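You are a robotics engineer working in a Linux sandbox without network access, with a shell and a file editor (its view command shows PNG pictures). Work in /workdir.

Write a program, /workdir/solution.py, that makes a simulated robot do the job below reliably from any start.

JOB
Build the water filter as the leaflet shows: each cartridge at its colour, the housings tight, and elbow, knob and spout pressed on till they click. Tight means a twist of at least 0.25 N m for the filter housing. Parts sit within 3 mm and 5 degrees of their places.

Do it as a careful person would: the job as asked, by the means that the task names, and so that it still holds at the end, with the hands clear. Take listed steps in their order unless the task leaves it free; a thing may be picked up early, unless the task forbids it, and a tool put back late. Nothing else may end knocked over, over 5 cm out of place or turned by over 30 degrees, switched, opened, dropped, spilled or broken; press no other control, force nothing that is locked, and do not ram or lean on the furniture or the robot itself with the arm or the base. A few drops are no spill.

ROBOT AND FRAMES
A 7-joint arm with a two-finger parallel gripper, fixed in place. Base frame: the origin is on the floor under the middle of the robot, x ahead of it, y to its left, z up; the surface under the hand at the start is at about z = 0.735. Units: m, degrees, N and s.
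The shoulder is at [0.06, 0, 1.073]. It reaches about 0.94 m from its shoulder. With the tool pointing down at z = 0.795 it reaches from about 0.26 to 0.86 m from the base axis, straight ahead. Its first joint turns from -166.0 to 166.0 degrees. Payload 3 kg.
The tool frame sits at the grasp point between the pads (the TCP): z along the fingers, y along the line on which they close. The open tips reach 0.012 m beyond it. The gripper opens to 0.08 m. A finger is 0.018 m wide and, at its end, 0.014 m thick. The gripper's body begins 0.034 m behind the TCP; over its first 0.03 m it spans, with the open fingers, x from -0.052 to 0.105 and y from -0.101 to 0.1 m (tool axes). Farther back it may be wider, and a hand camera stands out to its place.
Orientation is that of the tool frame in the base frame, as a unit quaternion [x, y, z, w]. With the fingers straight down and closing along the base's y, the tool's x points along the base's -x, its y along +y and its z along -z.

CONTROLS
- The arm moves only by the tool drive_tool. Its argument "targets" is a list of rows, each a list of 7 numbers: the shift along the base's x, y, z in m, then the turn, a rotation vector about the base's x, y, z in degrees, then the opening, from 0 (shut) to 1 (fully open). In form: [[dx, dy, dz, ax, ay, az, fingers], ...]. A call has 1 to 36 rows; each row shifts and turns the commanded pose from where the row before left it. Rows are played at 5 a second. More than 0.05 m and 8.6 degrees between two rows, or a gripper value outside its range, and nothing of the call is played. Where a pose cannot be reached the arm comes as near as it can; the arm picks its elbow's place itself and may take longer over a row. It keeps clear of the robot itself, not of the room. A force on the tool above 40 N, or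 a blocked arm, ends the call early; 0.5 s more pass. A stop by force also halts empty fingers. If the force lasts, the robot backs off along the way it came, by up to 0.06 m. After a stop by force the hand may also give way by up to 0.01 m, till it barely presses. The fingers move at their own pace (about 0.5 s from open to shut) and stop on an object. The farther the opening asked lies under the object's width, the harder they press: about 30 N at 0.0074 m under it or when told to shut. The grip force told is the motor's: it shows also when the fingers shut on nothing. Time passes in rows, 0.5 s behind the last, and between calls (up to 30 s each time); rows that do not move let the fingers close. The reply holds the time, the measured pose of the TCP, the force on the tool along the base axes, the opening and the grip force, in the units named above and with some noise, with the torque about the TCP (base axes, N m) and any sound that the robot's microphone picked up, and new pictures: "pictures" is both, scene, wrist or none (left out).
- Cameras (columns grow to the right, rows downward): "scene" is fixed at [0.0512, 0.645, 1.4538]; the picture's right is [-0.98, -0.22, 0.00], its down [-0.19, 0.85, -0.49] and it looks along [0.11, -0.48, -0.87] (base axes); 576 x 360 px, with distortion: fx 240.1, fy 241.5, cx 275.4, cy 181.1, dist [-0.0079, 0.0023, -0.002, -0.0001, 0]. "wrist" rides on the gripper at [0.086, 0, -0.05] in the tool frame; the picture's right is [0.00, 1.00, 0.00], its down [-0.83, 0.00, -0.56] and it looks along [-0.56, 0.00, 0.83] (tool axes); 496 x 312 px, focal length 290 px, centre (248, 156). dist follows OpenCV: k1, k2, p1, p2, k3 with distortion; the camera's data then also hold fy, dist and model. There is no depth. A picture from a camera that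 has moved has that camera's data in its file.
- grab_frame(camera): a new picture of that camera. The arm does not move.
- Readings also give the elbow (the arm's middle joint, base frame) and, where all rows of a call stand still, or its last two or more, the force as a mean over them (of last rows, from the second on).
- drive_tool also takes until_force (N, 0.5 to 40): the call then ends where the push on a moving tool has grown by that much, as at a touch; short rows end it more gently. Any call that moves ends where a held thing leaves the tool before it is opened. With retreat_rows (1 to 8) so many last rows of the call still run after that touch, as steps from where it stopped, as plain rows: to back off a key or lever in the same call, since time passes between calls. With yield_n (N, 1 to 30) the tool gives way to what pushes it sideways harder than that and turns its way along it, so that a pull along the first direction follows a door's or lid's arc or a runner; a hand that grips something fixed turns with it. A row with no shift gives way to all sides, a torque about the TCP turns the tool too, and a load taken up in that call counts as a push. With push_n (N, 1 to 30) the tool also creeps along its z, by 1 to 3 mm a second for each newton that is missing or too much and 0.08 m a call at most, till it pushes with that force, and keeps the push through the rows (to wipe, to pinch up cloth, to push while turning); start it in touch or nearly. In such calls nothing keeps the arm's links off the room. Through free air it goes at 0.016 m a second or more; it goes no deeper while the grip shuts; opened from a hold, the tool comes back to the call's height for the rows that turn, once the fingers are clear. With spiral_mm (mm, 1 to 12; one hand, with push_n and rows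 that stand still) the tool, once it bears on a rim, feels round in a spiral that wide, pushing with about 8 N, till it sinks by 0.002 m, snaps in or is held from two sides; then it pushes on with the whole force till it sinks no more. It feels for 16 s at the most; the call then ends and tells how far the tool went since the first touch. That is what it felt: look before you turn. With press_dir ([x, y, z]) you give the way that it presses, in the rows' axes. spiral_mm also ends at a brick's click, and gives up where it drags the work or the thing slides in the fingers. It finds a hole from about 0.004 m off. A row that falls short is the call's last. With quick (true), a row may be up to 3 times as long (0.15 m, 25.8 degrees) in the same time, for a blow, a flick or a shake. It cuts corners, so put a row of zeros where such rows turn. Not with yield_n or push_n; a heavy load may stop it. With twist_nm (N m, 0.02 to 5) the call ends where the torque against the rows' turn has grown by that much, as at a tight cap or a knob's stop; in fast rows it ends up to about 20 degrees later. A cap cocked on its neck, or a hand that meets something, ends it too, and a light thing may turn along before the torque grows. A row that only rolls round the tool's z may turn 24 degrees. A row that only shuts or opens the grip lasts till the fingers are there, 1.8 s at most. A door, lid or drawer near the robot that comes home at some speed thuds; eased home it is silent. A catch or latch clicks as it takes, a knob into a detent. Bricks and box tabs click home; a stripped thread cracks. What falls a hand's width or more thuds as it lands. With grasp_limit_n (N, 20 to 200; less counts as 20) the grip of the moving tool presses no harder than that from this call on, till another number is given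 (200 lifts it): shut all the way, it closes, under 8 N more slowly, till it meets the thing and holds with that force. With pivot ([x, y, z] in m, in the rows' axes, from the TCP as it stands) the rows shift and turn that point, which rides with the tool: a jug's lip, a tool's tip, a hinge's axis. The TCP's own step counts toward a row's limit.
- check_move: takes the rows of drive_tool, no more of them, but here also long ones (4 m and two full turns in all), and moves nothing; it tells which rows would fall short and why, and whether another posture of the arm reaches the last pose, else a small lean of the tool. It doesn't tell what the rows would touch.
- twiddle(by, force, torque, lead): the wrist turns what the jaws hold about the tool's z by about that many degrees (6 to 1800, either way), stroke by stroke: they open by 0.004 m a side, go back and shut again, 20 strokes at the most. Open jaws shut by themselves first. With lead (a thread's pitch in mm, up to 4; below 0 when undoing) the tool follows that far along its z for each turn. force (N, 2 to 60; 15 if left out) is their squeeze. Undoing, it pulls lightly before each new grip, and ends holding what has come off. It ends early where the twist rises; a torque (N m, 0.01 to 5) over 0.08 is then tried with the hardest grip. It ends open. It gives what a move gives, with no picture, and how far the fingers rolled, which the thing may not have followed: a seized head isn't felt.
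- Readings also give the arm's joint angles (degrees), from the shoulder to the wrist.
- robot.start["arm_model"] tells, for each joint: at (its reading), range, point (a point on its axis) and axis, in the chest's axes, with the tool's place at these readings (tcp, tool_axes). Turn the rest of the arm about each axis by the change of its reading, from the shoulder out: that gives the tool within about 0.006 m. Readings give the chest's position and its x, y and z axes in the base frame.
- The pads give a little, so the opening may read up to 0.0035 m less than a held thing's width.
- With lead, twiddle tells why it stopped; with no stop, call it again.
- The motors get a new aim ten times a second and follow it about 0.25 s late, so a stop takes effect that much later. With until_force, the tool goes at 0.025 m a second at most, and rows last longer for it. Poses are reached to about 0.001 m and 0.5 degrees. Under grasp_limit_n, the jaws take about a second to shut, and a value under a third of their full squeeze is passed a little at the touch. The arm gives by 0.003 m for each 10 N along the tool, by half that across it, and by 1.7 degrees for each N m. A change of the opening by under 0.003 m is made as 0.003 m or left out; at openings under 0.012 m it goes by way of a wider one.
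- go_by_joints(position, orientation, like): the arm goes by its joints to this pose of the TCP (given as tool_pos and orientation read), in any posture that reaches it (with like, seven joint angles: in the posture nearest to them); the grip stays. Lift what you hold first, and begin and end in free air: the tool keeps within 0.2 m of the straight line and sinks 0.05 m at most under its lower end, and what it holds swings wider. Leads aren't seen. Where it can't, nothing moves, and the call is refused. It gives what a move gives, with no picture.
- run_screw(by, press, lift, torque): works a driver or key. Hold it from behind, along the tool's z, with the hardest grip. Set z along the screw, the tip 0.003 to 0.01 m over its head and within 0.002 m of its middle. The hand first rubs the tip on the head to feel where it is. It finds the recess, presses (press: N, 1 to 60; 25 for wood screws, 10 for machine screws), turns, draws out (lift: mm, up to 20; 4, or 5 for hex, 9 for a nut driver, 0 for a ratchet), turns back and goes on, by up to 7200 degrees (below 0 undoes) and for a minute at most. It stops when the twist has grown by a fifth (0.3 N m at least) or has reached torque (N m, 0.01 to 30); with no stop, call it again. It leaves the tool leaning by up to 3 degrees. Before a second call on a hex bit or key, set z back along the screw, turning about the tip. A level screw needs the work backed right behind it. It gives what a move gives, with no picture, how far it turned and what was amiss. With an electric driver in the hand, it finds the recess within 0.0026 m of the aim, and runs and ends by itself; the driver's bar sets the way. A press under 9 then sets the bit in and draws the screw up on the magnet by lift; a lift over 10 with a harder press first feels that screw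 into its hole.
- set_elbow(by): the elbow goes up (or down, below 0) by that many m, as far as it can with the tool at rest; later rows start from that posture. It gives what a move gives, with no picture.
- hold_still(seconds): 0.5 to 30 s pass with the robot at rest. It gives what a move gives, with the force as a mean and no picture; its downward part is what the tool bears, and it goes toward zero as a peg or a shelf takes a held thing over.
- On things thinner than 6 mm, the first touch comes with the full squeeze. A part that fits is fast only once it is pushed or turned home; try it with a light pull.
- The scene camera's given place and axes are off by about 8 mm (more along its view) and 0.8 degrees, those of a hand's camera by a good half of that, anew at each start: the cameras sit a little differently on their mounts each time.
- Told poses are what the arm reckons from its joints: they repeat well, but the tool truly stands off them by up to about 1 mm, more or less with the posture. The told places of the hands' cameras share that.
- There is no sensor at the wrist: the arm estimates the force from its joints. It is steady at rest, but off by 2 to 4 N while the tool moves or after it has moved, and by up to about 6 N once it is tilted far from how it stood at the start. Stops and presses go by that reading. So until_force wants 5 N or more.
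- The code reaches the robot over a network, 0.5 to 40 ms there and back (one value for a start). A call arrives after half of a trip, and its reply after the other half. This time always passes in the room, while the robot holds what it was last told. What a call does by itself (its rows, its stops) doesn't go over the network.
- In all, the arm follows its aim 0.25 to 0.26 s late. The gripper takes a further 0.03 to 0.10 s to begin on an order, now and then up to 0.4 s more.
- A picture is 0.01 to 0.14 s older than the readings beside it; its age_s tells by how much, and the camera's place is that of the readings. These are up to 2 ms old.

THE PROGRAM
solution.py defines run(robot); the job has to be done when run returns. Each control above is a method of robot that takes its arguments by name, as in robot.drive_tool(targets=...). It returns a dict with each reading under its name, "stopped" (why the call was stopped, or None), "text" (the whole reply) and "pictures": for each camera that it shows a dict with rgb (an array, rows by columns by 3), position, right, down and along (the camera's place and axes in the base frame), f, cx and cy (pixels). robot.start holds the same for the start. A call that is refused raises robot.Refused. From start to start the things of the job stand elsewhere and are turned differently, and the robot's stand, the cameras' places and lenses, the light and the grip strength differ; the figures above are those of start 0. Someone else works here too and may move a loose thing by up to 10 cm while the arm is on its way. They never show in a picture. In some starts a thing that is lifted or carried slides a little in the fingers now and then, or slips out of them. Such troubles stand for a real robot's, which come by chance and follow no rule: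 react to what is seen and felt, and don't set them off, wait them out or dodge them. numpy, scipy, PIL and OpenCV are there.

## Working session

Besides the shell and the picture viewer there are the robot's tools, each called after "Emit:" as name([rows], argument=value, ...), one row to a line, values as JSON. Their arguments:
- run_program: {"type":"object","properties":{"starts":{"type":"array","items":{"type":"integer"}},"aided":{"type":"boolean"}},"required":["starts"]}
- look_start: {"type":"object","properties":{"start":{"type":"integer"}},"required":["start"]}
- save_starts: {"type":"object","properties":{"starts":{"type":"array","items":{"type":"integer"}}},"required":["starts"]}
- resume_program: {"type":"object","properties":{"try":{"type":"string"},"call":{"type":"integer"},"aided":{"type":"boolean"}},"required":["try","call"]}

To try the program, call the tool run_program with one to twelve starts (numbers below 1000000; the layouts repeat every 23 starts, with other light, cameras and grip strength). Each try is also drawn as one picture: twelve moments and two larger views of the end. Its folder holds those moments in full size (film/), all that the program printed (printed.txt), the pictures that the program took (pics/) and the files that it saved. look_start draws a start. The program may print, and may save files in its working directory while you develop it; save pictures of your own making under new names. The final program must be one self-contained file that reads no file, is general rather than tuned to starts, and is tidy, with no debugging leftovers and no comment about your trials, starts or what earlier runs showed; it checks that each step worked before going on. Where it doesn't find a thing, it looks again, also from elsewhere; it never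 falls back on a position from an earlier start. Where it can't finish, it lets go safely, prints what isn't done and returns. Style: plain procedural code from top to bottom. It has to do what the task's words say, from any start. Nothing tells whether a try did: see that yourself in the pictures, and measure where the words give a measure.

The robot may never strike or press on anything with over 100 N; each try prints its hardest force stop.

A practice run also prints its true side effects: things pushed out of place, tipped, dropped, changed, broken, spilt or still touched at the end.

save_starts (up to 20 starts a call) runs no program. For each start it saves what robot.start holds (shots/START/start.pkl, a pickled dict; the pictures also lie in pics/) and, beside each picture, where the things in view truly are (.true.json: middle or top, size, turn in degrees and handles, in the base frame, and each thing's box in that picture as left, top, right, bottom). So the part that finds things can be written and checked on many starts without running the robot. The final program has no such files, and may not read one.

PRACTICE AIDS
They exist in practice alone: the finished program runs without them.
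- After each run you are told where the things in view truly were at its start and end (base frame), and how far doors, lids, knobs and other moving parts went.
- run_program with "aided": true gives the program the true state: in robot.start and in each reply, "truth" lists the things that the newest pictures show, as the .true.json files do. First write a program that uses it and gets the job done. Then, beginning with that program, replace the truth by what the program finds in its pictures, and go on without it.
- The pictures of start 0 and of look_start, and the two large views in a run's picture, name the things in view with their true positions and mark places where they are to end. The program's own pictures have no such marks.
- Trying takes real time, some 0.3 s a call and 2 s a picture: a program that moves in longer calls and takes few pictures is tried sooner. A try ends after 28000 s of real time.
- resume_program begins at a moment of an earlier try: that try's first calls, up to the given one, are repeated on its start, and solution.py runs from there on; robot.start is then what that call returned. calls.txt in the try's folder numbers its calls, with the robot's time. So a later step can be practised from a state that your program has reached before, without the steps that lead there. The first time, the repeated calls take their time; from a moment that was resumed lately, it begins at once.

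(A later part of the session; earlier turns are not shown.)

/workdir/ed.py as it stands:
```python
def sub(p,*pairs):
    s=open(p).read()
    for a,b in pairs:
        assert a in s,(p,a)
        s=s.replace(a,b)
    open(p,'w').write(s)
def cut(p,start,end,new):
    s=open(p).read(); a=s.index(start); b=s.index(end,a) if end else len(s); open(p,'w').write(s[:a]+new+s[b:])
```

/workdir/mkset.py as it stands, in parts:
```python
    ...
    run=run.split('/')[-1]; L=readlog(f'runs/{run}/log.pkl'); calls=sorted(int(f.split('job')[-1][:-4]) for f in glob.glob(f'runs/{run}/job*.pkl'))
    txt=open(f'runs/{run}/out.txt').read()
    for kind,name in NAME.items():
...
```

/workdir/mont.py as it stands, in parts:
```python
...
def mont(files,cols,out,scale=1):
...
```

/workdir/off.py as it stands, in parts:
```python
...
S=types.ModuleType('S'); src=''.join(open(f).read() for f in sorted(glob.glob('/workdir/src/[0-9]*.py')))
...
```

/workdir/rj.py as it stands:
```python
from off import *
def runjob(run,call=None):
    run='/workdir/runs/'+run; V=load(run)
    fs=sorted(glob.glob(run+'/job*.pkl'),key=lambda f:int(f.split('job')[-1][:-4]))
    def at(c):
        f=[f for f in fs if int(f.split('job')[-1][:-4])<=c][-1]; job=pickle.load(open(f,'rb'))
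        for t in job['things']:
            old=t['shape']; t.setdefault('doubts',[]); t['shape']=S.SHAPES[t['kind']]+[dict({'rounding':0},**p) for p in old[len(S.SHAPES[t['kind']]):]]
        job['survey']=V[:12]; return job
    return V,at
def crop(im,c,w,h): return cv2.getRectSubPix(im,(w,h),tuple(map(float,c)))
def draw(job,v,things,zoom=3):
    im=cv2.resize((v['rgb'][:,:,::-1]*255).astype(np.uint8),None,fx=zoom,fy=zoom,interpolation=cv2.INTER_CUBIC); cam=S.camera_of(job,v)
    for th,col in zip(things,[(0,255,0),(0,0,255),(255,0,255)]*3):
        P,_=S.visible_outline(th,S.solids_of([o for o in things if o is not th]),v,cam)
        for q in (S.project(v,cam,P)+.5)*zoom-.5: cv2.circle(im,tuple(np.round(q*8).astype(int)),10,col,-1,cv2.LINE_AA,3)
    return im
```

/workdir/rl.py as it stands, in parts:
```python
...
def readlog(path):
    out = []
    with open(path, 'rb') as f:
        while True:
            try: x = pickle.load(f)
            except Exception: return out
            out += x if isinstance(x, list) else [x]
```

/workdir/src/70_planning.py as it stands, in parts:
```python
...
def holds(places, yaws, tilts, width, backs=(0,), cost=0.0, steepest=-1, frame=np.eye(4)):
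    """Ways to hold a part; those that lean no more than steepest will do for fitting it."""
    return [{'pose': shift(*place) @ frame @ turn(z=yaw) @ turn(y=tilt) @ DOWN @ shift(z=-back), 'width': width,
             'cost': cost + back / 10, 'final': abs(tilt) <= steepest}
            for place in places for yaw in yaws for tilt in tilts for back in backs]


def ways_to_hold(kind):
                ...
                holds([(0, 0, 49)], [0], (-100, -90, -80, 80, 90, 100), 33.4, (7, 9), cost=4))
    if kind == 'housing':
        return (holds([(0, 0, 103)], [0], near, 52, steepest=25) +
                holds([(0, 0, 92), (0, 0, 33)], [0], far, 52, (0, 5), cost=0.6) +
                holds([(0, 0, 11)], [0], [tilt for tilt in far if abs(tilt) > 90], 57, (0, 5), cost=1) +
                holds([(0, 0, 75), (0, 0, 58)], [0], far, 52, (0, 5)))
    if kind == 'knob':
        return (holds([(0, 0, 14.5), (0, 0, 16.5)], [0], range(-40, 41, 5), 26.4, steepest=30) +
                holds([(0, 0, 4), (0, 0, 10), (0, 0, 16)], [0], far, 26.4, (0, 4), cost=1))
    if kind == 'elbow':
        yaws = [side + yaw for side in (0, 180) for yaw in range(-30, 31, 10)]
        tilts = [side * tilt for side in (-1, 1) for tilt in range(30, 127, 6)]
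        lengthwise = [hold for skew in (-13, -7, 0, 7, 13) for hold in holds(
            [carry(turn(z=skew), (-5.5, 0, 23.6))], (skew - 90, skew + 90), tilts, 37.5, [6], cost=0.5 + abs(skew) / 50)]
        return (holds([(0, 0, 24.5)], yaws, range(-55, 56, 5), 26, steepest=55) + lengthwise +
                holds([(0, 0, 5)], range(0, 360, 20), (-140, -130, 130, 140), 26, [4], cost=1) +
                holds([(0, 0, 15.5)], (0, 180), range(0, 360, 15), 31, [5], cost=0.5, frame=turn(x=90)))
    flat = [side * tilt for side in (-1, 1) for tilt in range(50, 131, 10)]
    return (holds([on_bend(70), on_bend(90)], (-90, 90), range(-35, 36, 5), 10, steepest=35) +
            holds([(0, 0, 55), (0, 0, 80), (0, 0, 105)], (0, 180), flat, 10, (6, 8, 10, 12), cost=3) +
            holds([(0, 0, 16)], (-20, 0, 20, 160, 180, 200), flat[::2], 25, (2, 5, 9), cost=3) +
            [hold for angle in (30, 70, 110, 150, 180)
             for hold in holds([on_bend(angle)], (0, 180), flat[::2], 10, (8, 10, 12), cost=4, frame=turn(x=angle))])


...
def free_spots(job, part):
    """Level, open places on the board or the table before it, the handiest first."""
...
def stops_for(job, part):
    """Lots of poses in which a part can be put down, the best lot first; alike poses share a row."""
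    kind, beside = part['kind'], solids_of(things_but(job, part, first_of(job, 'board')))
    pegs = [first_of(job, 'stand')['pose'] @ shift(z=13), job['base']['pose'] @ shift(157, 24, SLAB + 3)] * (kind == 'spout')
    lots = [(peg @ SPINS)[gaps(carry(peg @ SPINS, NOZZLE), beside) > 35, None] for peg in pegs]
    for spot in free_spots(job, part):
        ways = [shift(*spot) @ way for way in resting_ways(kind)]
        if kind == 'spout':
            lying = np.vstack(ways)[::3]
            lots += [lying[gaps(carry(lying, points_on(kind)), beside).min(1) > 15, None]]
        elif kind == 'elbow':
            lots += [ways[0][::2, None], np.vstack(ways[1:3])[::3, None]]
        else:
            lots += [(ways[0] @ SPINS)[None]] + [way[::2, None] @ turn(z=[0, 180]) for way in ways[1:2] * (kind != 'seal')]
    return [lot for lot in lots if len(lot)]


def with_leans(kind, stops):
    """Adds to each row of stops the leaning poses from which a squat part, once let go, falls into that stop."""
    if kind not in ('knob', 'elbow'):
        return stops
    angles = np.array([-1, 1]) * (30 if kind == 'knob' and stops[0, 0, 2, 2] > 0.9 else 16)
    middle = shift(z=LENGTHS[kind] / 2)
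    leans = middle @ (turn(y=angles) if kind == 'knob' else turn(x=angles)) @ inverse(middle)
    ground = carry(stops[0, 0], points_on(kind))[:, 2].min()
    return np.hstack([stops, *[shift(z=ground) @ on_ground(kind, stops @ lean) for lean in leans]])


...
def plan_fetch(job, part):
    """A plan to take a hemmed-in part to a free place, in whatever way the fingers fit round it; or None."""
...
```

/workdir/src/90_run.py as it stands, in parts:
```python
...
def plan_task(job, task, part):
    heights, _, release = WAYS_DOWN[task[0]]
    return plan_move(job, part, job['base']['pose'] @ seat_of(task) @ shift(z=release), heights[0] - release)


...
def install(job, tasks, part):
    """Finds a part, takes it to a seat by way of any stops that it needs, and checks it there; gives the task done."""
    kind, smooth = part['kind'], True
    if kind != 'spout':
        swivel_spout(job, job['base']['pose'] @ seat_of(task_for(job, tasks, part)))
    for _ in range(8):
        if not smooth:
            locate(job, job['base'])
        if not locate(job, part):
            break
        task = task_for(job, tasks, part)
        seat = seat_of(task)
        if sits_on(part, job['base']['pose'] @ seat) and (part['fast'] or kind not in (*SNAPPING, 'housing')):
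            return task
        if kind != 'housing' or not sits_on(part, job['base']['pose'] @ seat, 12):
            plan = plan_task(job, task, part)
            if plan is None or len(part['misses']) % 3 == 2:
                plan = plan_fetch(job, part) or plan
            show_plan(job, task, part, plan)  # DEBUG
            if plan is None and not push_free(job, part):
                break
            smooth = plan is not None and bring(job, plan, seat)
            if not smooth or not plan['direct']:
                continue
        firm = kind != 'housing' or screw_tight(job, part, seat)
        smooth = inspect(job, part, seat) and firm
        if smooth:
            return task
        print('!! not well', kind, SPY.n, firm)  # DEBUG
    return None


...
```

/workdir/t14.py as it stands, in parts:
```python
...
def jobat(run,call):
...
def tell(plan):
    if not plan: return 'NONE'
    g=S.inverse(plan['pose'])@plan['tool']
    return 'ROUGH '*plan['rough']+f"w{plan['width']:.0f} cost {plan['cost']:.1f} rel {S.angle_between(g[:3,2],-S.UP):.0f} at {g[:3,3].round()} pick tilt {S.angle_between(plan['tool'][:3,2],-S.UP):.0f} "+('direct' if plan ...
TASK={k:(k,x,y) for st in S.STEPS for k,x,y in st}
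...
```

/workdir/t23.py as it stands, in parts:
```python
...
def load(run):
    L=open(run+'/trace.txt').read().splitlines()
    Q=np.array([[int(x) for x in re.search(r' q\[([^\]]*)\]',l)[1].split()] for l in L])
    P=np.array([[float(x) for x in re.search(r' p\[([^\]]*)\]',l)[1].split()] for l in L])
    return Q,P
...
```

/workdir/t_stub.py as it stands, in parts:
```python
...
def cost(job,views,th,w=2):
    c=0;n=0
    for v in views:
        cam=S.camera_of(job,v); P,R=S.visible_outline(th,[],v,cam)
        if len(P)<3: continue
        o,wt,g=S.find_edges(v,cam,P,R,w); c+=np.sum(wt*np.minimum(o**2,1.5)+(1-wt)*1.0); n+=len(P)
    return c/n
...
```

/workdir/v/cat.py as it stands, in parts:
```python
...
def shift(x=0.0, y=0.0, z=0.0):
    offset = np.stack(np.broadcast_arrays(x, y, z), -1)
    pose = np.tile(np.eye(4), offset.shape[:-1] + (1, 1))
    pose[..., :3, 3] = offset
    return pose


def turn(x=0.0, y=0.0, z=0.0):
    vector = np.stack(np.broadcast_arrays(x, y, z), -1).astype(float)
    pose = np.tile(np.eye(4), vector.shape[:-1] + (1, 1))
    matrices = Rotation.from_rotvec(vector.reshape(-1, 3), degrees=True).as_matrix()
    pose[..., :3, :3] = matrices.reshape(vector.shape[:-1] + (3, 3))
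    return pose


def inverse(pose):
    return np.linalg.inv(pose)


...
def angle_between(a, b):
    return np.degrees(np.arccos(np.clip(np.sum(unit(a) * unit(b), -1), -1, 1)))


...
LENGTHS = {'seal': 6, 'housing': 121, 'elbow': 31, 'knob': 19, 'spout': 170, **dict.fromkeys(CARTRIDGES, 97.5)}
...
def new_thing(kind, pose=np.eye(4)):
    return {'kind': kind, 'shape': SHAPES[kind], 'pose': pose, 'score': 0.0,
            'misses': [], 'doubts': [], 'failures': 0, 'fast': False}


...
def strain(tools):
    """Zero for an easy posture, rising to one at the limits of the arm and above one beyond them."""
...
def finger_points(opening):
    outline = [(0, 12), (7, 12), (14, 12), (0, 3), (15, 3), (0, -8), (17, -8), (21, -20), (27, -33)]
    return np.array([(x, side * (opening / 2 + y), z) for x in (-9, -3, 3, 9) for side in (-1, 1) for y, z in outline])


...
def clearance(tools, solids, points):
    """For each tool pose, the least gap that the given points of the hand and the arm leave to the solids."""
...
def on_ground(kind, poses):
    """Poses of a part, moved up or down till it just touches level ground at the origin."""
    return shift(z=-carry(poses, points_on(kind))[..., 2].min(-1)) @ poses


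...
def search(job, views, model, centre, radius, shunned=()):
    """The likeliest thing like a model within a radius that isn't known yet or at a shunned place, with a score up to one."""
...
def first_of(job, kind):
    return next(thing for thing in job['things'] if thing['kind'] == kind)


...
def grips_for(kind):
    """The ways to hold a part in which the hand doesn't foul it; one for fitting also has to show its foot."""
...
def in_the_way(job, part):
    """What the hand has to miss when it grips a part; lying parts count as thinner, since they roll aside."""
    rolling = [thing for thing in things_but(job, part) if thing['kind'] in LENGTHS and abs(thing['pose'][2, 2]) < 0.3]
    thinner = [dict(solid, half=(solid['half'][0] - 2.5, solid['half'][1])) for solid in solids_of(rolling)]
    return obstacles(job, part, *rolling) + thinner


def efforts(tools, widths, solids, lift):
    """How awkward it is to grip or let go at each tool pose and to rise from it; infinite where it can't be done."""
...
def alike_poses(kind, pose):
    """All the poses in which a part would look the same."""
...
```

View /workdir/v/a.png

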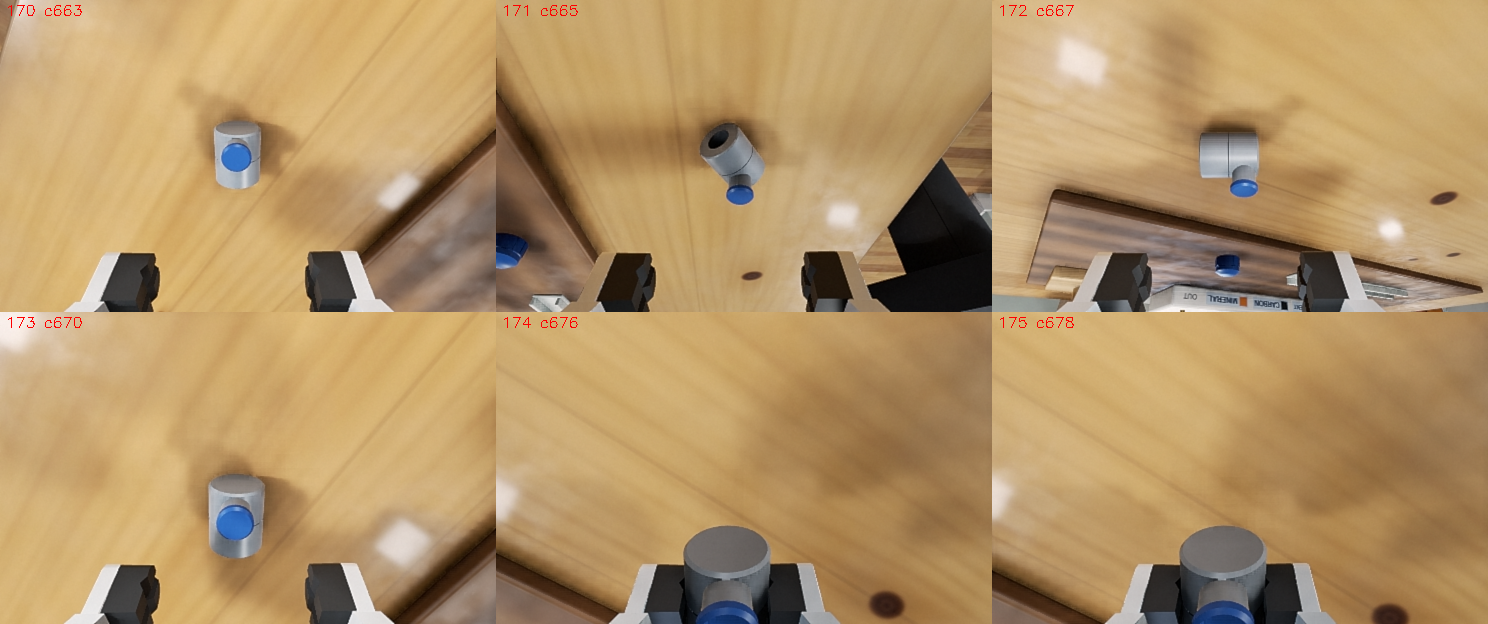

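```bash
cd /workdir && cat > v/e1.py <<'EOF'
from ed import *
sub('src/70_planning.py',
("""        return (holds([(0, 0, 24.5)], yaws, range(-55, 56, 5), 26, steepest=55) + lengthwise +
""","""        return (holds([(0, 0, 24.5)], yaws, range(-55, 56, 5), 26, steepest=55) + lengthwise +
                holds([(0, 0, 22)], range(0, 360, 15), (-70, -55, 55, 70), 26, [5], cost=0.5) +
"""))
sub('src/90_run.py',
("    kind, smooth = part['kind'], True\n","    kind, smooth, fetched = part['kind'], True, False\n"),
("""            if plan is None or len(part['misses']) % 3 == 2:
                plan = plan_fetch(job, part) or plan
""","""            if not fetched and (plan is None or len(part['misses']) % 3 == 2):
                plan = plan_fetch(job, part) or plan
"""),
("""            if not smooth or not plan['direct']:
""","""            fetched = smooth and plan['rough']
            if not smooth or not plan['direct']:
"""))
EOF
PYTHONPATH=. python3 v/e1.py; cat > t27.py <<'EOF'
# planner coverage: part resting in many ways at a few places
from t14 import *
import re
kind=sys.argv[1]; rng=np.random.default_rng(1)
for run in sys.argv[2:]:
    txt=open(f'runs/{run}/out.txt').read(); call=int(re.search(rf"\[(\d+) p\d+\] \('{kind}'",txt)[1])
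    job=jobat(run,call); part=S.first_of(job,kind); part['misses']=[]
    spot=S.free_spots(job,part)[0]
    ways={'elbow':[(90,s) for s in range(-100,101,20)]+[(54,180),(180,0),(115,0),(100,100),(110,90)],'knob':[(90,0),(180,0),(75,0),(105,0),(120,0),(60,0)]}[kind]
    for tilt,spin in ways:
        out=[]
        for yaw in rng.uniform(0,360,3):
            part['pose']=S.shift(*spot)@S.on_ground(kind,S.turn(z=yaw)@S.turn(y=tilt)@S.turn(z=spin)@S.shift(z=-S.LENGTHS[kind]/2))
            out.append(tell(S.plan_task(job,TASK[kind],part)))
        print(run,tilt,spin,' | '.join(re.sub(r'at \[.*?\] |stop \[.*?\]','',o) for o in out),flush=True)
EOF
time python3 t27.py elbow 038_start53
```

```text
038_start53 90 -100 w38 cost 10.0 rel 72 pick tilt 18  lean 16 | w38 cost 8.6 rel 66 pick tilt 24  lean 16 | w38 cost 10.0 rel 54 pick tilt 36  lean 16
038_start53 90 -80 w38 cost 8.7 rel 66 pick tilt 24  lean 16 | w38 cost 9.7 rel 54 pick tilt 36  lean 16 | w38 cost 10.6 rel 72 pick tilt 18  lean 16
038_start53 90 -60 w31 cost 14.1 rel 90 pick tilt 0  lean 90 | w31 cost 13.7 rel 90 pick tilt 30  lean 90 | w31 cost 14.1 rel 90 pick tilt 30  lean 90
038_start53 90 -40 w31 cost 13.7 rel 90 pick tilt 20  lean 90 | NONE | w31 cost 14.4 rel 90 pick tilt 35  lean 90
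038_start53 90 -20 NONE | NONE | NONE
038_start53 90 0 NONE | NONE | NONE
038_start53 90 20 NONE | NONE | NONE
038_start53 90 40 NONE | w31 cost 14.6 rel 90 pick tilt 35  lean 90 | w31 cost 14.5 rel 90 pick tilt 35  lean 90
038_start53 90 60 w31 cost 14.2 rel 90 pick tilt 45  lean 90 | w31 cost 13.9 rel 90 pick tilt 15  lean 90 | w31 cost 14.2 rel 90 pick tilt 45  lean 90
038_start53 90 80 w38 cost 9.1 rel 54 pick tilt 36  lean 16 | w38 cost 9.1 rel 54 pick tilt 36  lean 16 | w38 cost 8.7 rel 66 pick tilt 24  lean 16
038_start53 90 100 w38 cost 10.1 rel 72 pick tilt 18  lean 16 | w38 cost 9.4 rel 54 pick tilt 36  lean 16 | w38 cost 10.0 rel 66 pick tilt 24  lean 16
038_start53 54 180 w26 cost 4.8 rel 25 pick tilt 29  lean 0 | w26 cost 6.3 rel 40 pick tilt 14  lean 0 | w26 cost 4.9 rel 35 pick tilt 19  lean 0
038_start53 180 0 w26 cost 15.5 rel 140 pick tilt 40  lean 106 | w26 cost 15.4 rel 130 pick tilt 50  lean 106 | w26 cost 15.5 rel 130 pick tilt 50  lean 106
038_start53 115 0 NONE | NONE | NONE
038_start53 100 100 w26 cost 13.8 rel 130 pick tilt 30  lean 90 | w38 cost 9.8 rel 54 pick tilt 46  lean 16 | w38 cost 8.9 rel 72 pick tilt 28  lean 16
Still running in the background as job /tmp/bash_jobs.1000/f8f871c427d4 (pid 12069).
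```

```bash
cd /workdir && time python3 t27.py knob 038_start52
```

```text
038_start52 90 0 w26 cost 13.5 rel 110 pick tilt 20  lean 90 | w26 cost 8.3 rel 70 pick tilt 20  lean 30 | w26 cost 8.3 rel 60 pick tilt 30  lean 30
038_start52 180 0 NONE | NONE | NONE
038_start52 75 0 w26 cost 3.7 rel 25 pick tilt 50 direct | w26 cost 5.6 rel 30 pick tilt 45 direct | w26 cost 8.6 rel 80 pick tilt 5  lean 30
038_start52 105 0 w26 cost 9.0 rel 60 pick tilt 45  lean 30 | w26 cost 9.4 rel 60 pick tilt 45  lean 30 | w26 cost 13.0 rel 120 pick tilt 15  lean 90
038_start52 120 0 w26 cost 12.8 rel 80 pick tilt 40  lean 90 | w26 cost 12.8 rel 80 pick tilt 40  lean 90 | w26 cost 12.7 rel 80 pick tilt 40  lean 90
038_start52 60 0 w26 cost 5.6 rel 30 pick tilt 30 direct | w26 cost 1.9 rel 20 pick tilt 40 direct | w26 cost 2.9 rel 25 pick tilt 35 direct
real	1m6.128s
user	1m5.606s
sys	0m0.109s
```

```bash
cd /workdir && cat > t26.py <<'EOF'
from t14 import *
job=jobat('038_start53',667); part=S.first_of(job,'elbow')
solids=S.in_the_way(job,part); g=S.grips_for('elbow')
tools=(S.alike_poses('elbow',part['pose'])[:,None]@g['pose'])[0]
pick=S.efforts(tools,g['width'],solids,40)
sel=np.flatnonzero((g['width']==26)&(S.angle_between(tools[:,:3,2],-S.UP)<40)&(np.abs(tools[:,2,1])<.3))
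for k in sel:
    p=g['pose'][k]; t=tools[k][None]
    print(round(pick[k],2),g['final'][k],p[:3,3].round(),p[:3,2].round(2),p[:3,1].round(2),'strain',S.strain(t).round(2),'fing',S.clearance(t,solids,S.finger_points(33)).round(1),'body',S.clearance(t,solids,S.BODY_POINTS).round(1))
job=jobat('038_start52',[int(f.split('job')[-1][:-4]) for f in sorted(glob.glob('runs/038_start52/job6*.pkl'))][0]); 
print([t['kind'] for t in job['things']])
EOF
python3 t26.py; grep "('knob'" runs/038_start52/out.txt
```

```text
inf True [ 0.  0. 24.] [ 0.81 -0.14 -0.57] [0.17 0.98 0.  ] strain [2.87] fing [-6.7] body [11.9]
inf True [ 0.  0. 24.] [ 0.82  0.   -0.57] [0. 1. 0.] strain [2.2] fing [-2.3] body [18.3]
inf True [ 0.  0. 24.] [ 0.81  0.14 -0.57] [-0.17  0.98  0.  ] strain [1.52] fing [-7.3] body [9.8]
inf True [ 0.  0. 24.] [ 0.81 -0.14 -0.57] [-0.17 -0.98  0.  ] strain [2.87] fing [-6.7] body [-7.7]
inf True [ 0.  0. 24.] [ 0.82 -0.   -0.57] [-0. -1.  0.] strain [2.2] fing [-2.3] body [-5.5]
inf True [ 0.  0. 24.] [ 0.81  0.14 -0.57] [ 0.17 -0.98  0.  ] strain [1.52] fing [-7.3] body [-8.]
inf False [-5.  0. 24.] [ 0.94  0.   -0.34] [0. 1. 0.] strain [2.73] fing [3.] body [40.6]
inf False [-4.  0. 25.] [ 0.82  0.   -0.57] [0. 1. 0.] strain [2.22] fing [1.8] body [22.4]
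inf False [-5. -1. 24.] [ 0.91  0.24 -0.34] [-0.26  0.97  0.  ] strain [0.86] fing [-4.5] body [14.2]
inf False [-4. -1. 25.] [ 0.79  0.21 -0.57] [-0.26  0.97  0.  ] strain [1.34] fing [-5.7] body [4.7]
inf False [-4.  1. 25.] [ 0.79 -0.21 -0.57] [-0.26 -0.97  0.  ] strain [2.73] fing [-5.1] body [-4.9]
inf False [-5.  1. 24.] [ 0.91 -0.24 -0.34] [-0.26 -0.97  0.  ] strain [2.88] fing [-4.] body [16.4]
inf False [-4.  0. 25.] [ 0.82 -0.   -0.57] [-0. -1.  0.] strain [2.22] fing [1.8] body [-1.4]
inf False [-5.  0. 24.] [ 0.94 -0.   -0.34] [-0. -1.  0.] strain [2.73] fing [3.] body [28.2]
inf False [-4. -1. 25.] [ 0.79  0.21 -0.57] [ 0.26 -0.97  0.  ] strain [1.34] fing [-5.7] body [-5.1]
inf False [-5. -1. 24.] [ 0.91  0.24 -0.34] [ 0.26 -0.97  0.  ] strain [0.86] fing [-4.5] body [14.2]
inf False [-5.  1. 24.] [ 0.91 -0.24 -0.34] [0.26 0.97 0.  ] strain [2.88] fing [-4.] body [16.4]
inf False [-4.  1. 25.] [ 0.79 -0.21 -0.57] [0.26 0.97 0.  ] strain [2.73] fing [-5.1] body [6.8]
inf False [-3.  0.  2.] [0.77 0.   0.64] [0. 1. 0.] strain [0.47] fing [1.3] body [-6.3]
1.21 False [-3.  0.  2.] [ 0.77 -0.    0.64] [-0. -1.  0.] strain [0.] fing [1.3] body [19.1]
['base', 'board', 'leaflet', 'stand', 'rest', 'knob', 'spout']
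[608 p154] ('knob', 157, -27) at [670. 269. 757.] up1.00 err [0.7  0.49 0.73] yaw -153.6 tilt 0/0 w26 cost 2.3 tilt -20 h 16 yaw 0 direct
```

```bash
cd /workdir && cat > v/e1.py <<'EOF'
from ed import *
sub('src/70_planning.py',
("""                holds([(0, 0, 22)], range(0, 360, 15), (-70, -55, 55, 70), 26, [5], cost=0.5) +
""","""                holds([(0, 0, 22)], (0, 180), (-70, -55, 55, 70), 26, [5], cost=0.5) +
"""),
("""                holds([(0, 0, 4), (0, 0, 10), (0, 0, 16)], [0], far, 26.4, (0, 4), cost=1))
""","""                holds([(0, 0, 4), (0, 0, 10), (0, 0, 16)], [0], (-150, *far, 150), 26.4, (0, 4), cost=1))
"""),
("np.vstack(ways[1:3])[::3, None]]","np.vstack(ways[1:4])[::3, None]]"))
EOF
PYTHONPATH=. python3 v/e1.py; sed -i "s/\[(90,s) for s in range(-100,101,20)\]+\[(54,180),(180,0),(115,0),(100,100),(110,90)\]/[(90,s) for s in (0,10,20,30,40)]+[(110,0)]/; s/\[(90,0),(180,0),(75,0),(105,0),(120,0),(60,0)\]/[(180,0),(160,0),(140,0)]/" t27.py; (timeout 500 python3 t27.py knob 038_start52 038_start49 038_start55 > v/o1.txt &  timeout 500 python3 t27.py elbow 038_start53 > v/o2.txt; wait); cat v/o1.txt v/o2.txt
```

```text
038_start52 180 0 NONE | NONE | NONE
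038_start52 160 0 w26 cost 13.9 rel 140 pick tilt 20  lean 106 | w26 cost 14.2 rel 130 pick tilt 30  lean 106 | w26 cost 15.4 rel 130 pick tilt 30  lean 106
038_start52 140 0 w26 cost 13.5 rel 110 pick tilt 30  lean 90 | w26 cost 14.2 rel 150 pick tilt 10  lean 106 | w26 cost 13.9 rel 150 pick tilt 10  lean 106
038_start49 180 0 NONE | NONE | NONE
038_start49 160 0 w26 cost 15.0 rel 150 pick tilt 10  lean 106 | w26 cost 13.4 rel 130 pick tilt 30  lean 106 | w26 cost 15.0 rel 150 pick tilt 10  lean 106
038_start49 140 0 w26 cost 13.4 rel 150 pick tilt 10  lean 106 | w26 cost 13.2 rel 110 pick tilt 30  lean 90 | w26 cost 13.3 rel 150 pick tilt 10  lean 106
038_start55 180 0 NONE | NONE | NONE
038_start55 160 0 w26 cost 13.9 rel 130 pick tilt 30  lean 106 | w26 cost 14.7 rel 140 pick tilt 20  lean 106 | w26 cost 13.5 rel 130 pick tilt 30  lean 106
038_start55 140 0 w26 cost 12.9 rel 110 pick tilt 30  lean 90 | w26 cost 13.2 rel 110 pick tilt 30  lean 90 | w26 cost 13.4 rel 150 pick tilt 10  lean 106
038_start53 90 0 NONE | NONE | NONE
038_start53 90 10 NONE | NONE | NONE
038_start53 90 20 NONE | NONE | NONE
038_start53 90 30 w31 cost 15.3 rel 90 pick tilt 45  lean 90 | w31 cost 15.2 rel 90 pick tilt 45  lean 90 | w31 cost 15.0 rel 90 pick tilt 30  lean 90
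038_start53 90 40 NONE | w31 cost 14.4 rel 90 pick tilt 35  lean 90 | NONE
038_start53 110 0 NONE | NONE | NONE
```

```bash
cd /workdir && cat > v/e1.py <<'EOF'
from ed import *
sub('src/70_planning.py',
("(0, 180), (-70, -55, 55, 70), 26, [5], cost=0.5)","(0, 180), (-66, -60, 60, 66), 26, [5], cost=0.5)"),
("(-150, *far, 150), 26.4, (0, 4), cost=1))","(-150, *far, 150), 26.4, (0, 5), cost=1))"),
("np.vstack(ways[1:4])[::3, None]]","np.vstack(ways[1:3])[::3, None], ways[3][::3, None]]"),
("""    angles = np.array([-1, 1]) * (30 if kind == 'knob' and stops[0, 0, 2, 2] > 0.9 else 16)
    middle = shift(z=LENGTHS[kind] / 2)
    leans = middle @ (turn(y=angles) if kind == 'knob' else turn(x=angles)) @ inverse(middle)
""","""    angle, middle = 30 if kind == 'knob' and stops[0, 0, 2, 2] > 0.9 else 16, shift(z=LENGTHS[kind] / 2)
    axes = np.eye(3)[[k for k in range(kind == 'knob', 2) if abs(stops[0, 0, 2, k]) < 0.5]]
    leans = middle @ turn(*angle * np.vstack([axes, -axes]).T) @ inverse(middle)
"""))
EOF
PYTHONPATH=. python3 v/e1.py; sed -i "s/\[(180,0),(160,0),(140,0)\]/[(180,0),(90,0)]/;s/(0,10,20,30,40)/(0,15,40,100)/" t27.py; (timeout 500 python3 t27.py knob 038_start52 038_start49 038_start55 > v/o1.txt &  timeout 500 python3 t27.py elbow 038_start53 > v/o2.txt; wait); cat v/o1.txt v/o2.txt
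```

```text
038_start52 180 0 w26 cost 15.3 rel 150 pick tilt 30  lean 106 | w26 cost 15.3 rel 150 pick tilt 30  lean 106 | w26 cost 15.3 rel 150 pick tilt 30  lean 106
038_start52 90 0 w26 cost 8.2 rel 70 pick tilt 20  lean 30 | w26 cost 8.4 rel 60 pick tilt 30  lean 30 | w26 cost 9.6 rel 60 pick tilt 30  lean 30
038_start49 180 0 w26 cost 14.6 rel 150 pick tilt 30  lean 106 | w26 cost 14.6 rel 150 pick tilt 30  lean 106 | w26 cost 14.6 rel 150 pick tilt 30  lean 106
038_start49 90 0 w26 cost 7.6 rel 60 pick tilt 30  lean 30 | w26 cost 7.5 rel 70 pick tilt 20  lean 30 | w26 cost 8.3 rel 60 pick tilt 30  lean 30
038_start55 180 0 w26 cost 14.9 rel 150 pick tilt 30  lean 106 | w26 cost 14.9 rel 150 pick tilt 30  lean 106 | w26 cost 14.9 rel 150 pick tilt 30  lean 106
038_start55 90 0 w26 cost 9.1 rel 70 pick tilt 20  lean 30 | w26 cost 7.9 rel 60 pick tilt 30  lean 30 | w26 cost 9.3 rel 80 pick tilt 10  lean 30
038_start53 90 0 w31 cost 12.2 rel 90 pick tilt 15  lean 90 | w26 cost 7.8 rel 66 pick tilt 24  lean 16 | w26 cost 11.8 rel 66 pick tilt 24  lean 90
038_start53 90 15 w31 cost 12.2 rel 90 pick tilt 15  lean 90 | w31 cost 13.1 rel 90 pick tilt 0  lean 90 | w31 cost 13.4 rel 90 pick tilt 15  lean 90
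038_start53 90 40 w31 cost 14.4 rel 90 pick tilt 35  lean 90 | w31 cost 15.6 rel 90 pick tilt 35  lean 90 | w31 cost 14.4 rel 90 pick tilt 20  lean 90
038_start53 90 100 w38 cost 9.4 rel 66 pick tilt 24  lean 16 | w38 cost 8.7 rel 66 pick tilt 24  lean 16 | w38 cost 10.1 rel 72 pick tilt 18  lean 16
038_start53 110 0 w26 cost 12.6 rel 66 pick tilt 44  lean 90 | w26 cost 11.9 rel 66 pick tilt 44  lean 90 | w26 cost 12.1 rel 66 pick tilt 44  lean 90
```

```bash
cd /workdir && cat > t28.py <<'EOF'
from rj import *
import sys
run=sys.argv[1]; V,at=runjob(run); H=[h for h in pickle.load(open(f'runs/{run}/held.pkl','rb')) if h['kind']==sys.argv[2]]
ims=[]
for h in H[:int(sys.argv[3])]:
    job=at(h['call']); v=V[h['pic']]; th=S.new_thing(h['kind'],v['tool']@h['grip'])
    print(h['call'],h['pic'],v['log']['width'])
    ims+= [draw(job,v,[],2),draw(job,v,[th,dict(th,pose=S.shift(z=-13)@th['pose'])],2)]
mont(ims,2,'v/a.png')
EOF
python3 t28.py 038_start52 spout 2; sed -n '634,648p' runs/038_start52/trace.txt | cut -c1-200
```

```text
645 164 0.0091
688 166 0.0091
634 1r d[0. 0. 0.] a[0. 0. 0.] o48 {'pictures': 'wrist'} -> p[ 856.4  303.9 1018.2] q[  10   54   22   54  -30   53 -152] f[0.6, 0.0, -0.3] w48.6 g0.2  
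635 1r d[0. 0. 0.] a[0. 0. 0.] o32  -> p[ 856.4  304.1 1018. ] q[  10   54   22   54  -30   53 -152] f[0.9, -0.2, -0.1] w32.7 g0.0  
636 26r d[-14.6 -31.6 -57.9] a[  57.    31.5 -123.1] o32  -> p[842.1 272.5 960.3] q[ 10  51  13  63   3  48 -36] f[0.5, 0.0, 0.5] w32.7 g0.0  
637 1r d[0. 0. 0.] a[0. 0. 0.] o32 {'pictures': 'wrist'} -> p[842.  272.4 960.4] q[ 10  51  13  63   3  48 -36] f[0.5, 0.0, 0.5] w32.7 g0.2  
638 10r d[  0.   -0.3 -37.9] a[-0.  -0.2 -0.1] o32 {'until_force': 7.0} -> p[841.9 272.5 921.4] q[ 10  54  12  65   2  44 -36] f[0.2, 0.3, 0.2] w32.7 g0.1  
639 1r d[0. 0. 0.] a[0. 0. 0.] o11  -> p[841.9 272.5 921.3] q[ 10  54  12  65   2  44 -36] f[0.3, 0.4, 0.1] w11.4 g0.2  
640 1r d[0. 0. 0.] a[0. 0. 0.] o0  -> p[841.9 272.5 921.4] q[ 10  54  12  65   2  44 -36] f[0.3, 0.5, 0.2] w9.1 g41.6  
641 4r d[-2.3 -2.7 31.8] a[0. 0. 0.] o0 {'until_force': 9} -> p[839.6 269.8 953.1] q[  9  51  12  65   3  47 -35] f[0.5, 0.2, -0.5] w9.1 g42.3  
642 8r d[-85.1 109.4  29.8] a[-4.5  4.3 -4.8] o0  -> p[754.6 378.7 983.8] q[ 21  42   9  74  -2  50 -17] f[1.5, -0.4, -1.2] w9.1 g41.4  
643 1r d[0. 0. 0.] a[0. 0. 0.] o0 {'pictures': 'wrist'} -> p[754.7 378.5 983.6] q[ 21  42   9  74  -2  50 -17] f[1.3, -0.1, -1.3] w9.1 g41.4  
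644 3r d[ -0.    0.3 -10.4] a[-0.  0. -0.] o0 {'until_force': 7.0} -> p[754.7 379.7 973.2] q[ 21  43   9  74  -2  49 -17] f[-0.1, -0.4, -0.7] w9.1 g41.7  
645 1r d[0. 0. 0.] a[0. 0. 0.] o0 {'pictures': 'wrist'} -> p[754.7 379.7 972.7] q[ 21  43   9  74  -2  49 -17] f[-0.2, -0.4, -0.8] w9.1 g42.0  
646 1r d[-0.3 -0.6 -0. ] a[-0.5  0.5 -0. ] o0  -> p[754.7 379.  973.5] q[ 22  43   9  74  -2  50 -16] f[-0.1, -0.4, -1.1] w9.1 g42.6  
647 27r d[ -0.2  -0.1 -53.1] a[-0.1  0.1 -0. ] o0 {'until_force': 7.0} -> p[754.5 378.4 959.8] q[ 22  44   9  74  -2  49 -16] f[0.5, -0.7, 0.1] w9.1 g41.6 stopped in row 11: the force on the tool chan
648 1r d[ 0.   0.  11.4] a[0. 0. 0.] o0  -> p[754.2 378.7 970.3] q[ 21  43   9  74  -2  50 -16] f[-0.3, -0.9, -1.4] w9.1 g42.0  
```

View /workdir/v/a.png

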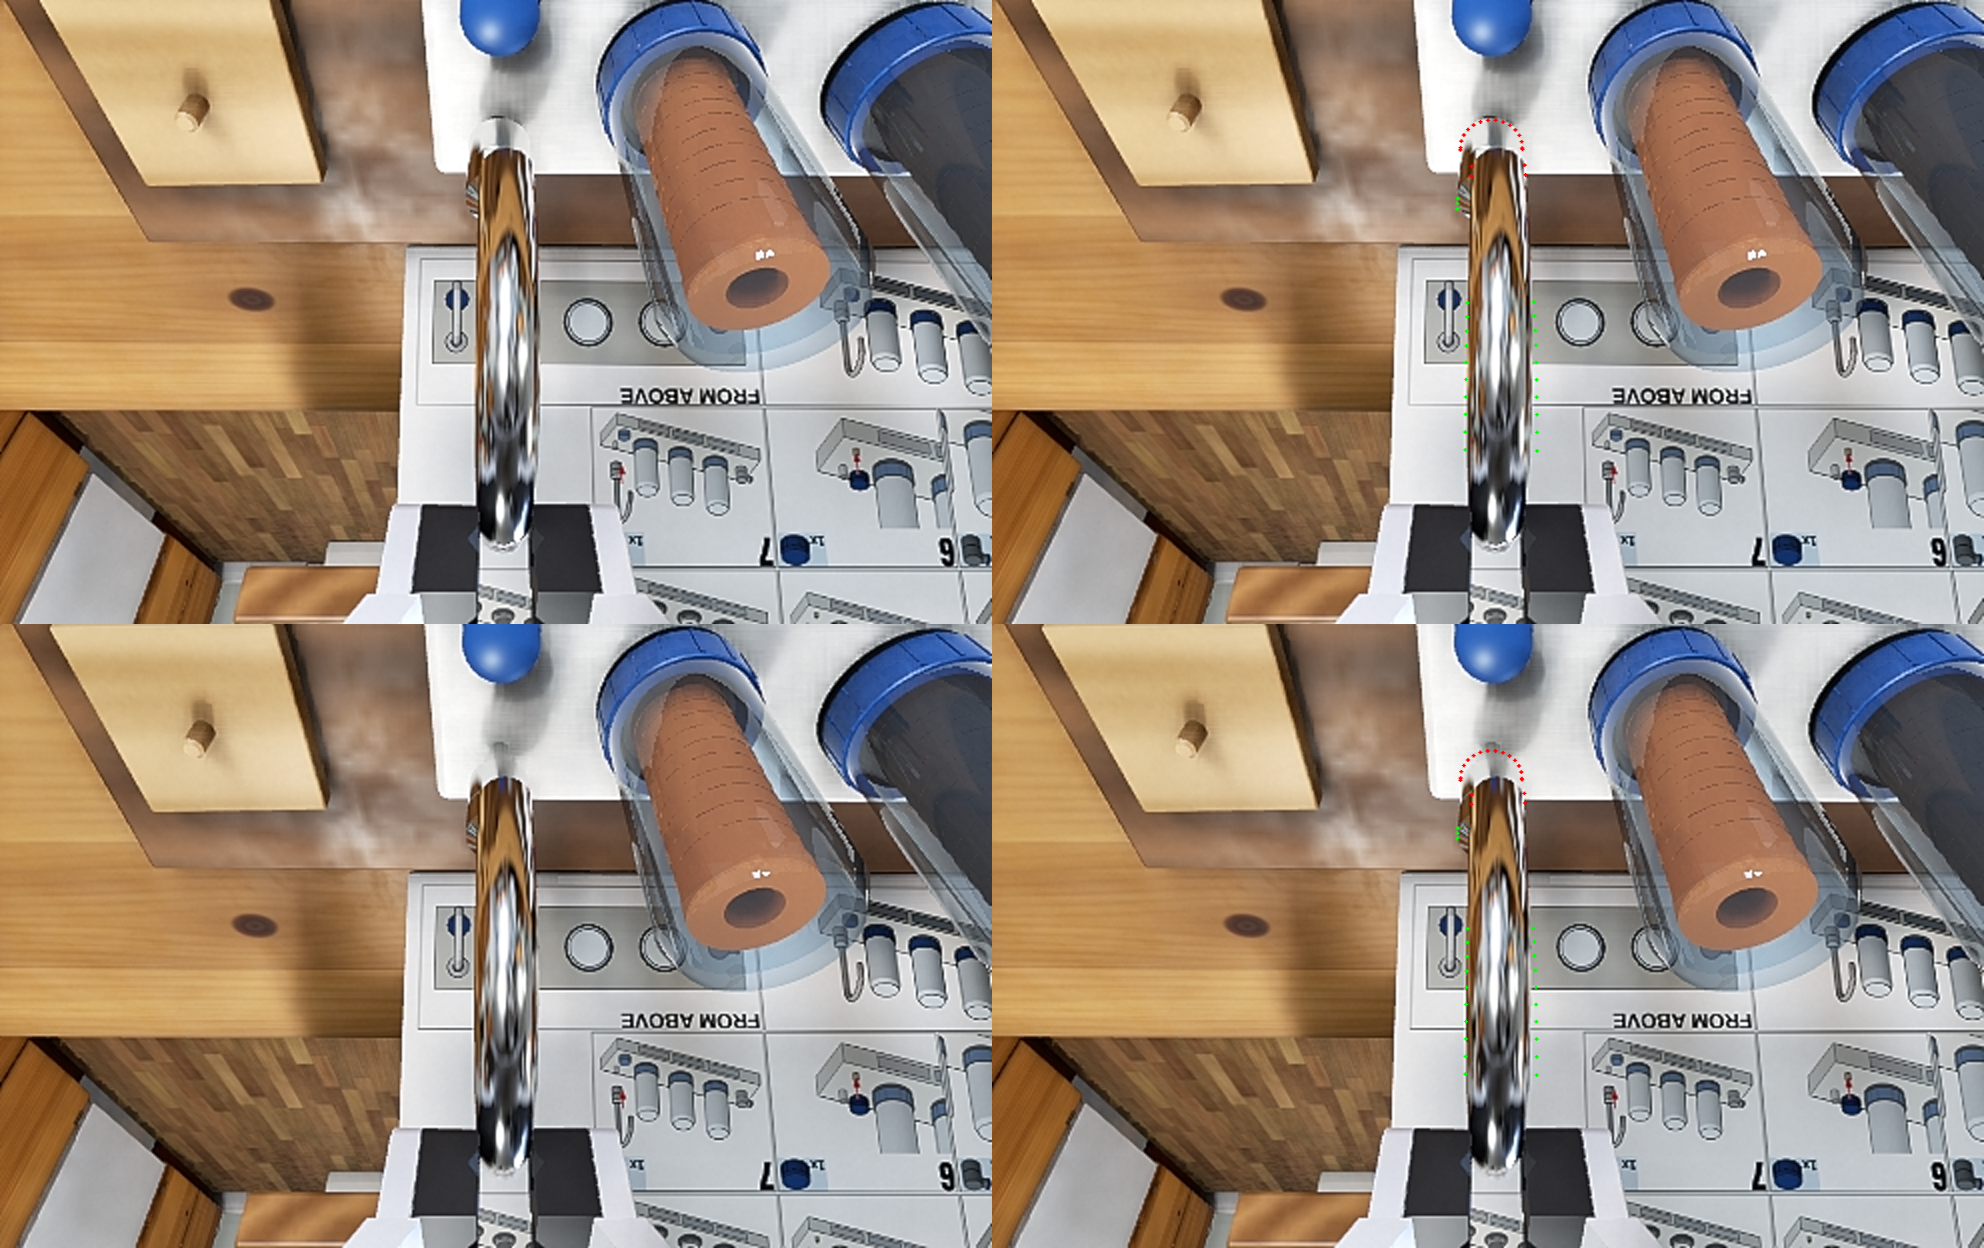

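```bash
cd /workdir && cat > t29.py <<'EOF'
import re,sys,glob,numpy as np
for run in sorted(sum([glob.glob(a) for a in sys.argv[1:]],[])):
    cur=None; n=0
    for l in open(run+'/out.txt'):
        m=re.match(r"\[(\d+) p(\d+)\] \('(\w+)'.*?(w\d+ cost.*)",l)
        if m: cur=m
        m=re.match(r"   measure_grip \[.*?\] gain \S+ \[(.*?)\] \[(.*?)\] ERR \[(.*?)\] tilt (\d+)/(\d+)",l)
        if m and cur:
            d,r,e=[np.array(m[k].split(),float) for k in (1,2,3)]
            if np.linalg.norm(d)>4.5 or abs(e[2])>4: print(run[5:],cur[1],cur[3],cur[4][:40],'moved',d.round(1),'turn',r[1].round(),'ERR',e)
        if 'left the tool' in l and 'FORCED' not in l and cur: print(run[5:],cur[1],cur[3],cur[4][:40],'DROP',l[8:60])
EOF
python3 t29.py 'runs/033*' 'runs/038*' | cut -c1-170; grep -A14 "('spout'" runs/038_start56/out.txt | cut -c1-160 | head -24
```

```text
038_start46 150 seal w55 cost 0.9 tilt 20 h 8 yaw 0 direct DROP  155 drive_tool stopped: stopped in row 1: the held 
038_start46 325 housing w52 cost 6.5 tilt -50 h 95 yaw 0 stop [2 moved [-1.7 -0.3  5. ] turn -0.0 ERR [-2.5  0.4 -1.2]
038_start52 536 elbow w26 cost 4.0 tilt 15 h 25 yaw -190 stop  DROP  544 drive_tool stopped: stopped in row 5: the held 
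038_start52 634 spout w10 cost 0.4 tilt -15 h 165 yaw 90 direc moved [-2.6 -0.   0.2] turn -1.0 ERR [ 2.5  2.7 13.3]
038_start52 634 spout w10 cost 0.4 tilt -15 h 165 yaw 90 direc moved [-2.6 -0.1  0.2] turn -1.0 ERR [ 1.1  1.  13.1]
038_start52 634 spout w10 cost 0.4 tilt -15 h 165 yaw 90 direc moved [-1.8  0.   0.3] turn -0.0 ERR [ 0.5  0.3 13.5]
038_start52 634 spout w10 cost 0.4 tilt -15 h 165 yaw 90 direc moved [-2.1  1.7  1.3] turn -0.0 ERR [ 4.1  1.6 10.6]
038_start53 150 seal w55 cost 1.0 tilt -15 h 8 yaw 0 direct DROP  155 drive_tool stopped: stopped in row 1: the held 
038_start53 201 mineral w33 cost 0.1 tilt -5 h 79 yaw 0 direct DROP  209 drive_tool stopped: stopped in row 5: the held 
038_start53 616 elbow w26 cost 5.3 tilt -20 h 24 yaw 10 direct DROP  624 drive_tool stopped: stopped in row 8: the held 
038_start53 1282 elbow w28 cost 3.6 tilt 106 h 14 yaw -180 stop DROP  1290 drive_tool stopped: stopped in row 23: the hel
038_start54 130 seal w55 cost 0.9 tilt 15 h 8 yaw 0 direct DROP  135 drive_tool stopped: stopped in row 1: the held 
038_start56 671 spout w10 cost 0.3 tilt -10 h 165 yaw 90 direc moved [ 2.2 -0.3 18.5] turn -0.0 ERR [ 3.9  1.1 -5.7]
038_start56 671 spout w10 cost 0.3 tilt -10 h 165 yaw 90 direc DROP  698 drive_tool stopped: stopped in row 1: the held 
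038_start58 54 seal w55 cost 0.9 tilt 10 h 8 yaw 0 direct DROP  59 drive_tool stopped: stopped in row 1: the held t
038_start58 150 seal w55 cost 1.1 tilt -15 h 8 yaw 0 direct DROP  155 drive_tool stopped: stopped in row 1: the held 
038_start58 253 housing w52 cost 6.6 tilt -50 h 95 yaw 0 stop [5 moved [-3.3 -0.  22. ] turn -11.0 ERR [  1.6  -8.5 -13.8]
038_start61 133 seal w8 cost 1.9 tilt 10 h 13 yaw -180 stop [ DROP  141 drive_tool stopped: stopped in row 5: the held 
038_start61 155 seal w8 cost 1.5 tilt -5 h 13 yaw -180 stop [ DROP up: not lifted seal 162 stopped in row 4: the held t
038_start61 323 housing w52 cost 0.4 tilt 10 h 103 yaw 0 direct DROP  331 drive_tool stopped: stopped in row 9: the held 
038_start61 441 housing w52 cost 0.4 tilt 10 h 103 yaw 0 direct DROP up: not lifted housing 448 stopped in row 4: the hel
[671 p174] ('spout', 157, 24) at [803. 301. 847.] up0.99 err [ 0.97 -1.04  0.11] yaw -0.1 tilt 6/6 w10 cost 0.3 tilt -10 h 165 yaw 90 direct
   still_there 0.53 0.12 [0.16 0.8  0.  ]
   gripped 9.3 24.7
   lower 31.5 [-0.46 -0.07] [-1.4, -1.0, 0.0] stopped in row 3: the force on the tool changed by as much as was asked; the commanded pose now lies on the row's 
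   measure_grip [0.58 0.62] gain 0.12 [ 2.17 -0.32 18.47] [ 0.01 -0.31 -0.02] ERR [ 3.9  1.1 -5.7] tilt 0/1
   base_seen 0.79 [ 0.11 -0.23  0.08] [ 0.  -0.  -0.1]
   stub 0.0 [0. 0. 0.]
   lower 13.2 [-0.28  0.26] [-0.4, -0.8, 1.1] stopped in row 10: the force on the tool changed by as much as was asked; the commanded pose now lies on the row's
   lower 13.6 [-0.26 -0.35] [-2.1, -1.0, -0.9] stopped in row 10: the force on the tool changed by as much as was asked; the commanded pose now lies on the row'
   lower 13.4 [ 1.5  -0.63] [-1.1, 0.1, 0.2] stopped in row 9: the force on the tool changed by as much as was asked; the commanded pose now lies on the row's l
   lower 13.7 [ 0.52 -0.86] [-1.8, -0.3, -1.3] stopped in row 9: the force on the tool changed by as much as was asked; the commanded pose now lies on the row's
   lower 14.3 [ 0.81 -0.12] [-1.2, -0.5, 0.4] stopped in row 9: the force on the tool changed by as much as was asked; the commanded pose now lies on the row's 
   [call 698 drive_tool stopped: stopped in row 1: the held thing left the tool; the commanded pose is now the measured one] [0.6801, 0.365, 0.9909] [32.5, 29.5
   lower -26.0 [ 0.47 -0.6 ] [-1.7, 0.3, 0.5] 
!! insert failed spout 700
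--
[721 p186] ('spout', 157, 24) at [698. 282. 757.] up-0.06 err [ 0.59 -1.62  1.51] yaw -33.1 tilt 93/93 w10 cost 12.7 tilt 90 h 105 yaw 0 stop [805. 308. 760.] u
   still_there 0.44 0.19 [-0.36 -0.1  -0.  ]
   gripped 8.9 24.9
   lower 29.5 [-0.72 -0.09] [-1.6, -1.3, -0.8] 
   measure_grip [0.51 0.53] gain 0.24 [-1.08  0.11  0.23] [ 0.11 -0.29 -0.01] ERR [ 0.1 -1.1 -0.7] tilt 0/0
   lower -0.3 [0.31 0.39] [-2.8, -0.5, -1.0] stopped in row 18: the force on the tool changed by as much as was asked; the commanded pose now lies on the row's 
   likeliest spout 60 [0.28, 0.17, 0.3] at [797. 309. 844.] moved [-8.45  1.01 -0.23]
[743 p192] ('spout', 157, 24) at [797. 309. 844.] up0.99 err [ 0.27  0.68 -2.12] yaw 0.1 tilt 6/6 w10 cost 0.3 tilt -10 h 165 yaw 90 direct
```

```bash
cd /workdir && python3 t29.py 'runs/034*' 'runs/035*' 'runs/037*' | grep -E "spout|knob|elbow" | grep -v DROP | cut -c1-170; cat > t30.py <<'EOF'
# spout held: merit against pure sink
from t14 import *
import re
cases=[]
for run in sorted(glob.glob('runs/03[458]_*')):
    if not os.path.exists(run+'/held.pkl'): continue
    H=[h for h in pickle.load(open(run+'/held.pkl','rb')) if h['kind']=='spout']
    if not H: continue
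    L=readlog(run+'/log.pkl'); txt=open(run+'/out.txt').read()
    M=re.findall(r"measure_grip \[.*?\] gain \S+ \[(.*?)\] \[(.*?)\]",txt); allH=pickle.load(open(run+'/held.pkl','rb'))
    calls=sorted(int(f.split('job')[-1][:-4]) for f in glob.glob(f'{run}/job*.pkl'))
    for k,h in enumerate(allH):
        if h['kind']!='spout': continue
        job=pickle.load(open(f"{run}/job{max(c for c in calls if c<=h['call'])}.pkl",'rb'))
        logs=L[h['pic']-h['n']+1:h['pic']+1]; T=[t for t in logs[-1]['truth'] if t['name']=='spout']
        if T: cases.append(dict(run=run,call=h['call'],grip=h['grip'],mount=job['mount'],logs=logs,truth=T[0]))
pickle.dump(cases,open('v/heldspouts.pkl','wb')); print(len(cases))
EOF
python3 t30.py
```

```text
034_start18 1050 knob w30 cost 5.5 tilt -90 h 9 yaw -0 stop [5 moved [-0. -0.  0.] turn -0.0 ERR [11.3 -1.8  4.7]
035_start25 812 spout w10 cost 22.8 tilt 90 h 163 yaw 0 stop [ moved [-1.7 -0.   4.1] turn -0.0 ERR [-0.9  0.9 -4.1]
035_start41 973 spout w30 cost 5.1 tilt -52 h 85 yaw -90 stop  moved [-12.1   0.2  35.6] turn 0.0 ERR [ -0.9   0.6 -31. ]
035_start41 973 spout w30 cost 5.1 tilt -52 h 85 yaw -90 stop  moved [0.2 0.5 0.3] turn 0.0 ERR [  7.6  27.  -13.7]
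035_start44 749 spout w10 cost 15.9 tilt -35 h 163 yaw -90 sto moved [-174.     1.4   47. ] turn -66.0 ERR [ 62.3 -24.   39. ]
035_start44 749 spout w10 cost 15.9 tilt -35 h 163 yaw -90 sto moved [ 1.  -0.4  0.5] turn 0.0 ERR [-53.4  32.4 -45.8]
42Traceback (most recent call last):
  File "/workdir/t29.py", line 4, in <module>
    for l in open(run+'/out.txt'):
             ~~~~^^^^^^^^^^^^^^^^
FileNotFoundError: [Errno 2] No such file or directory: 'runs/037_start16/out.txt'
```

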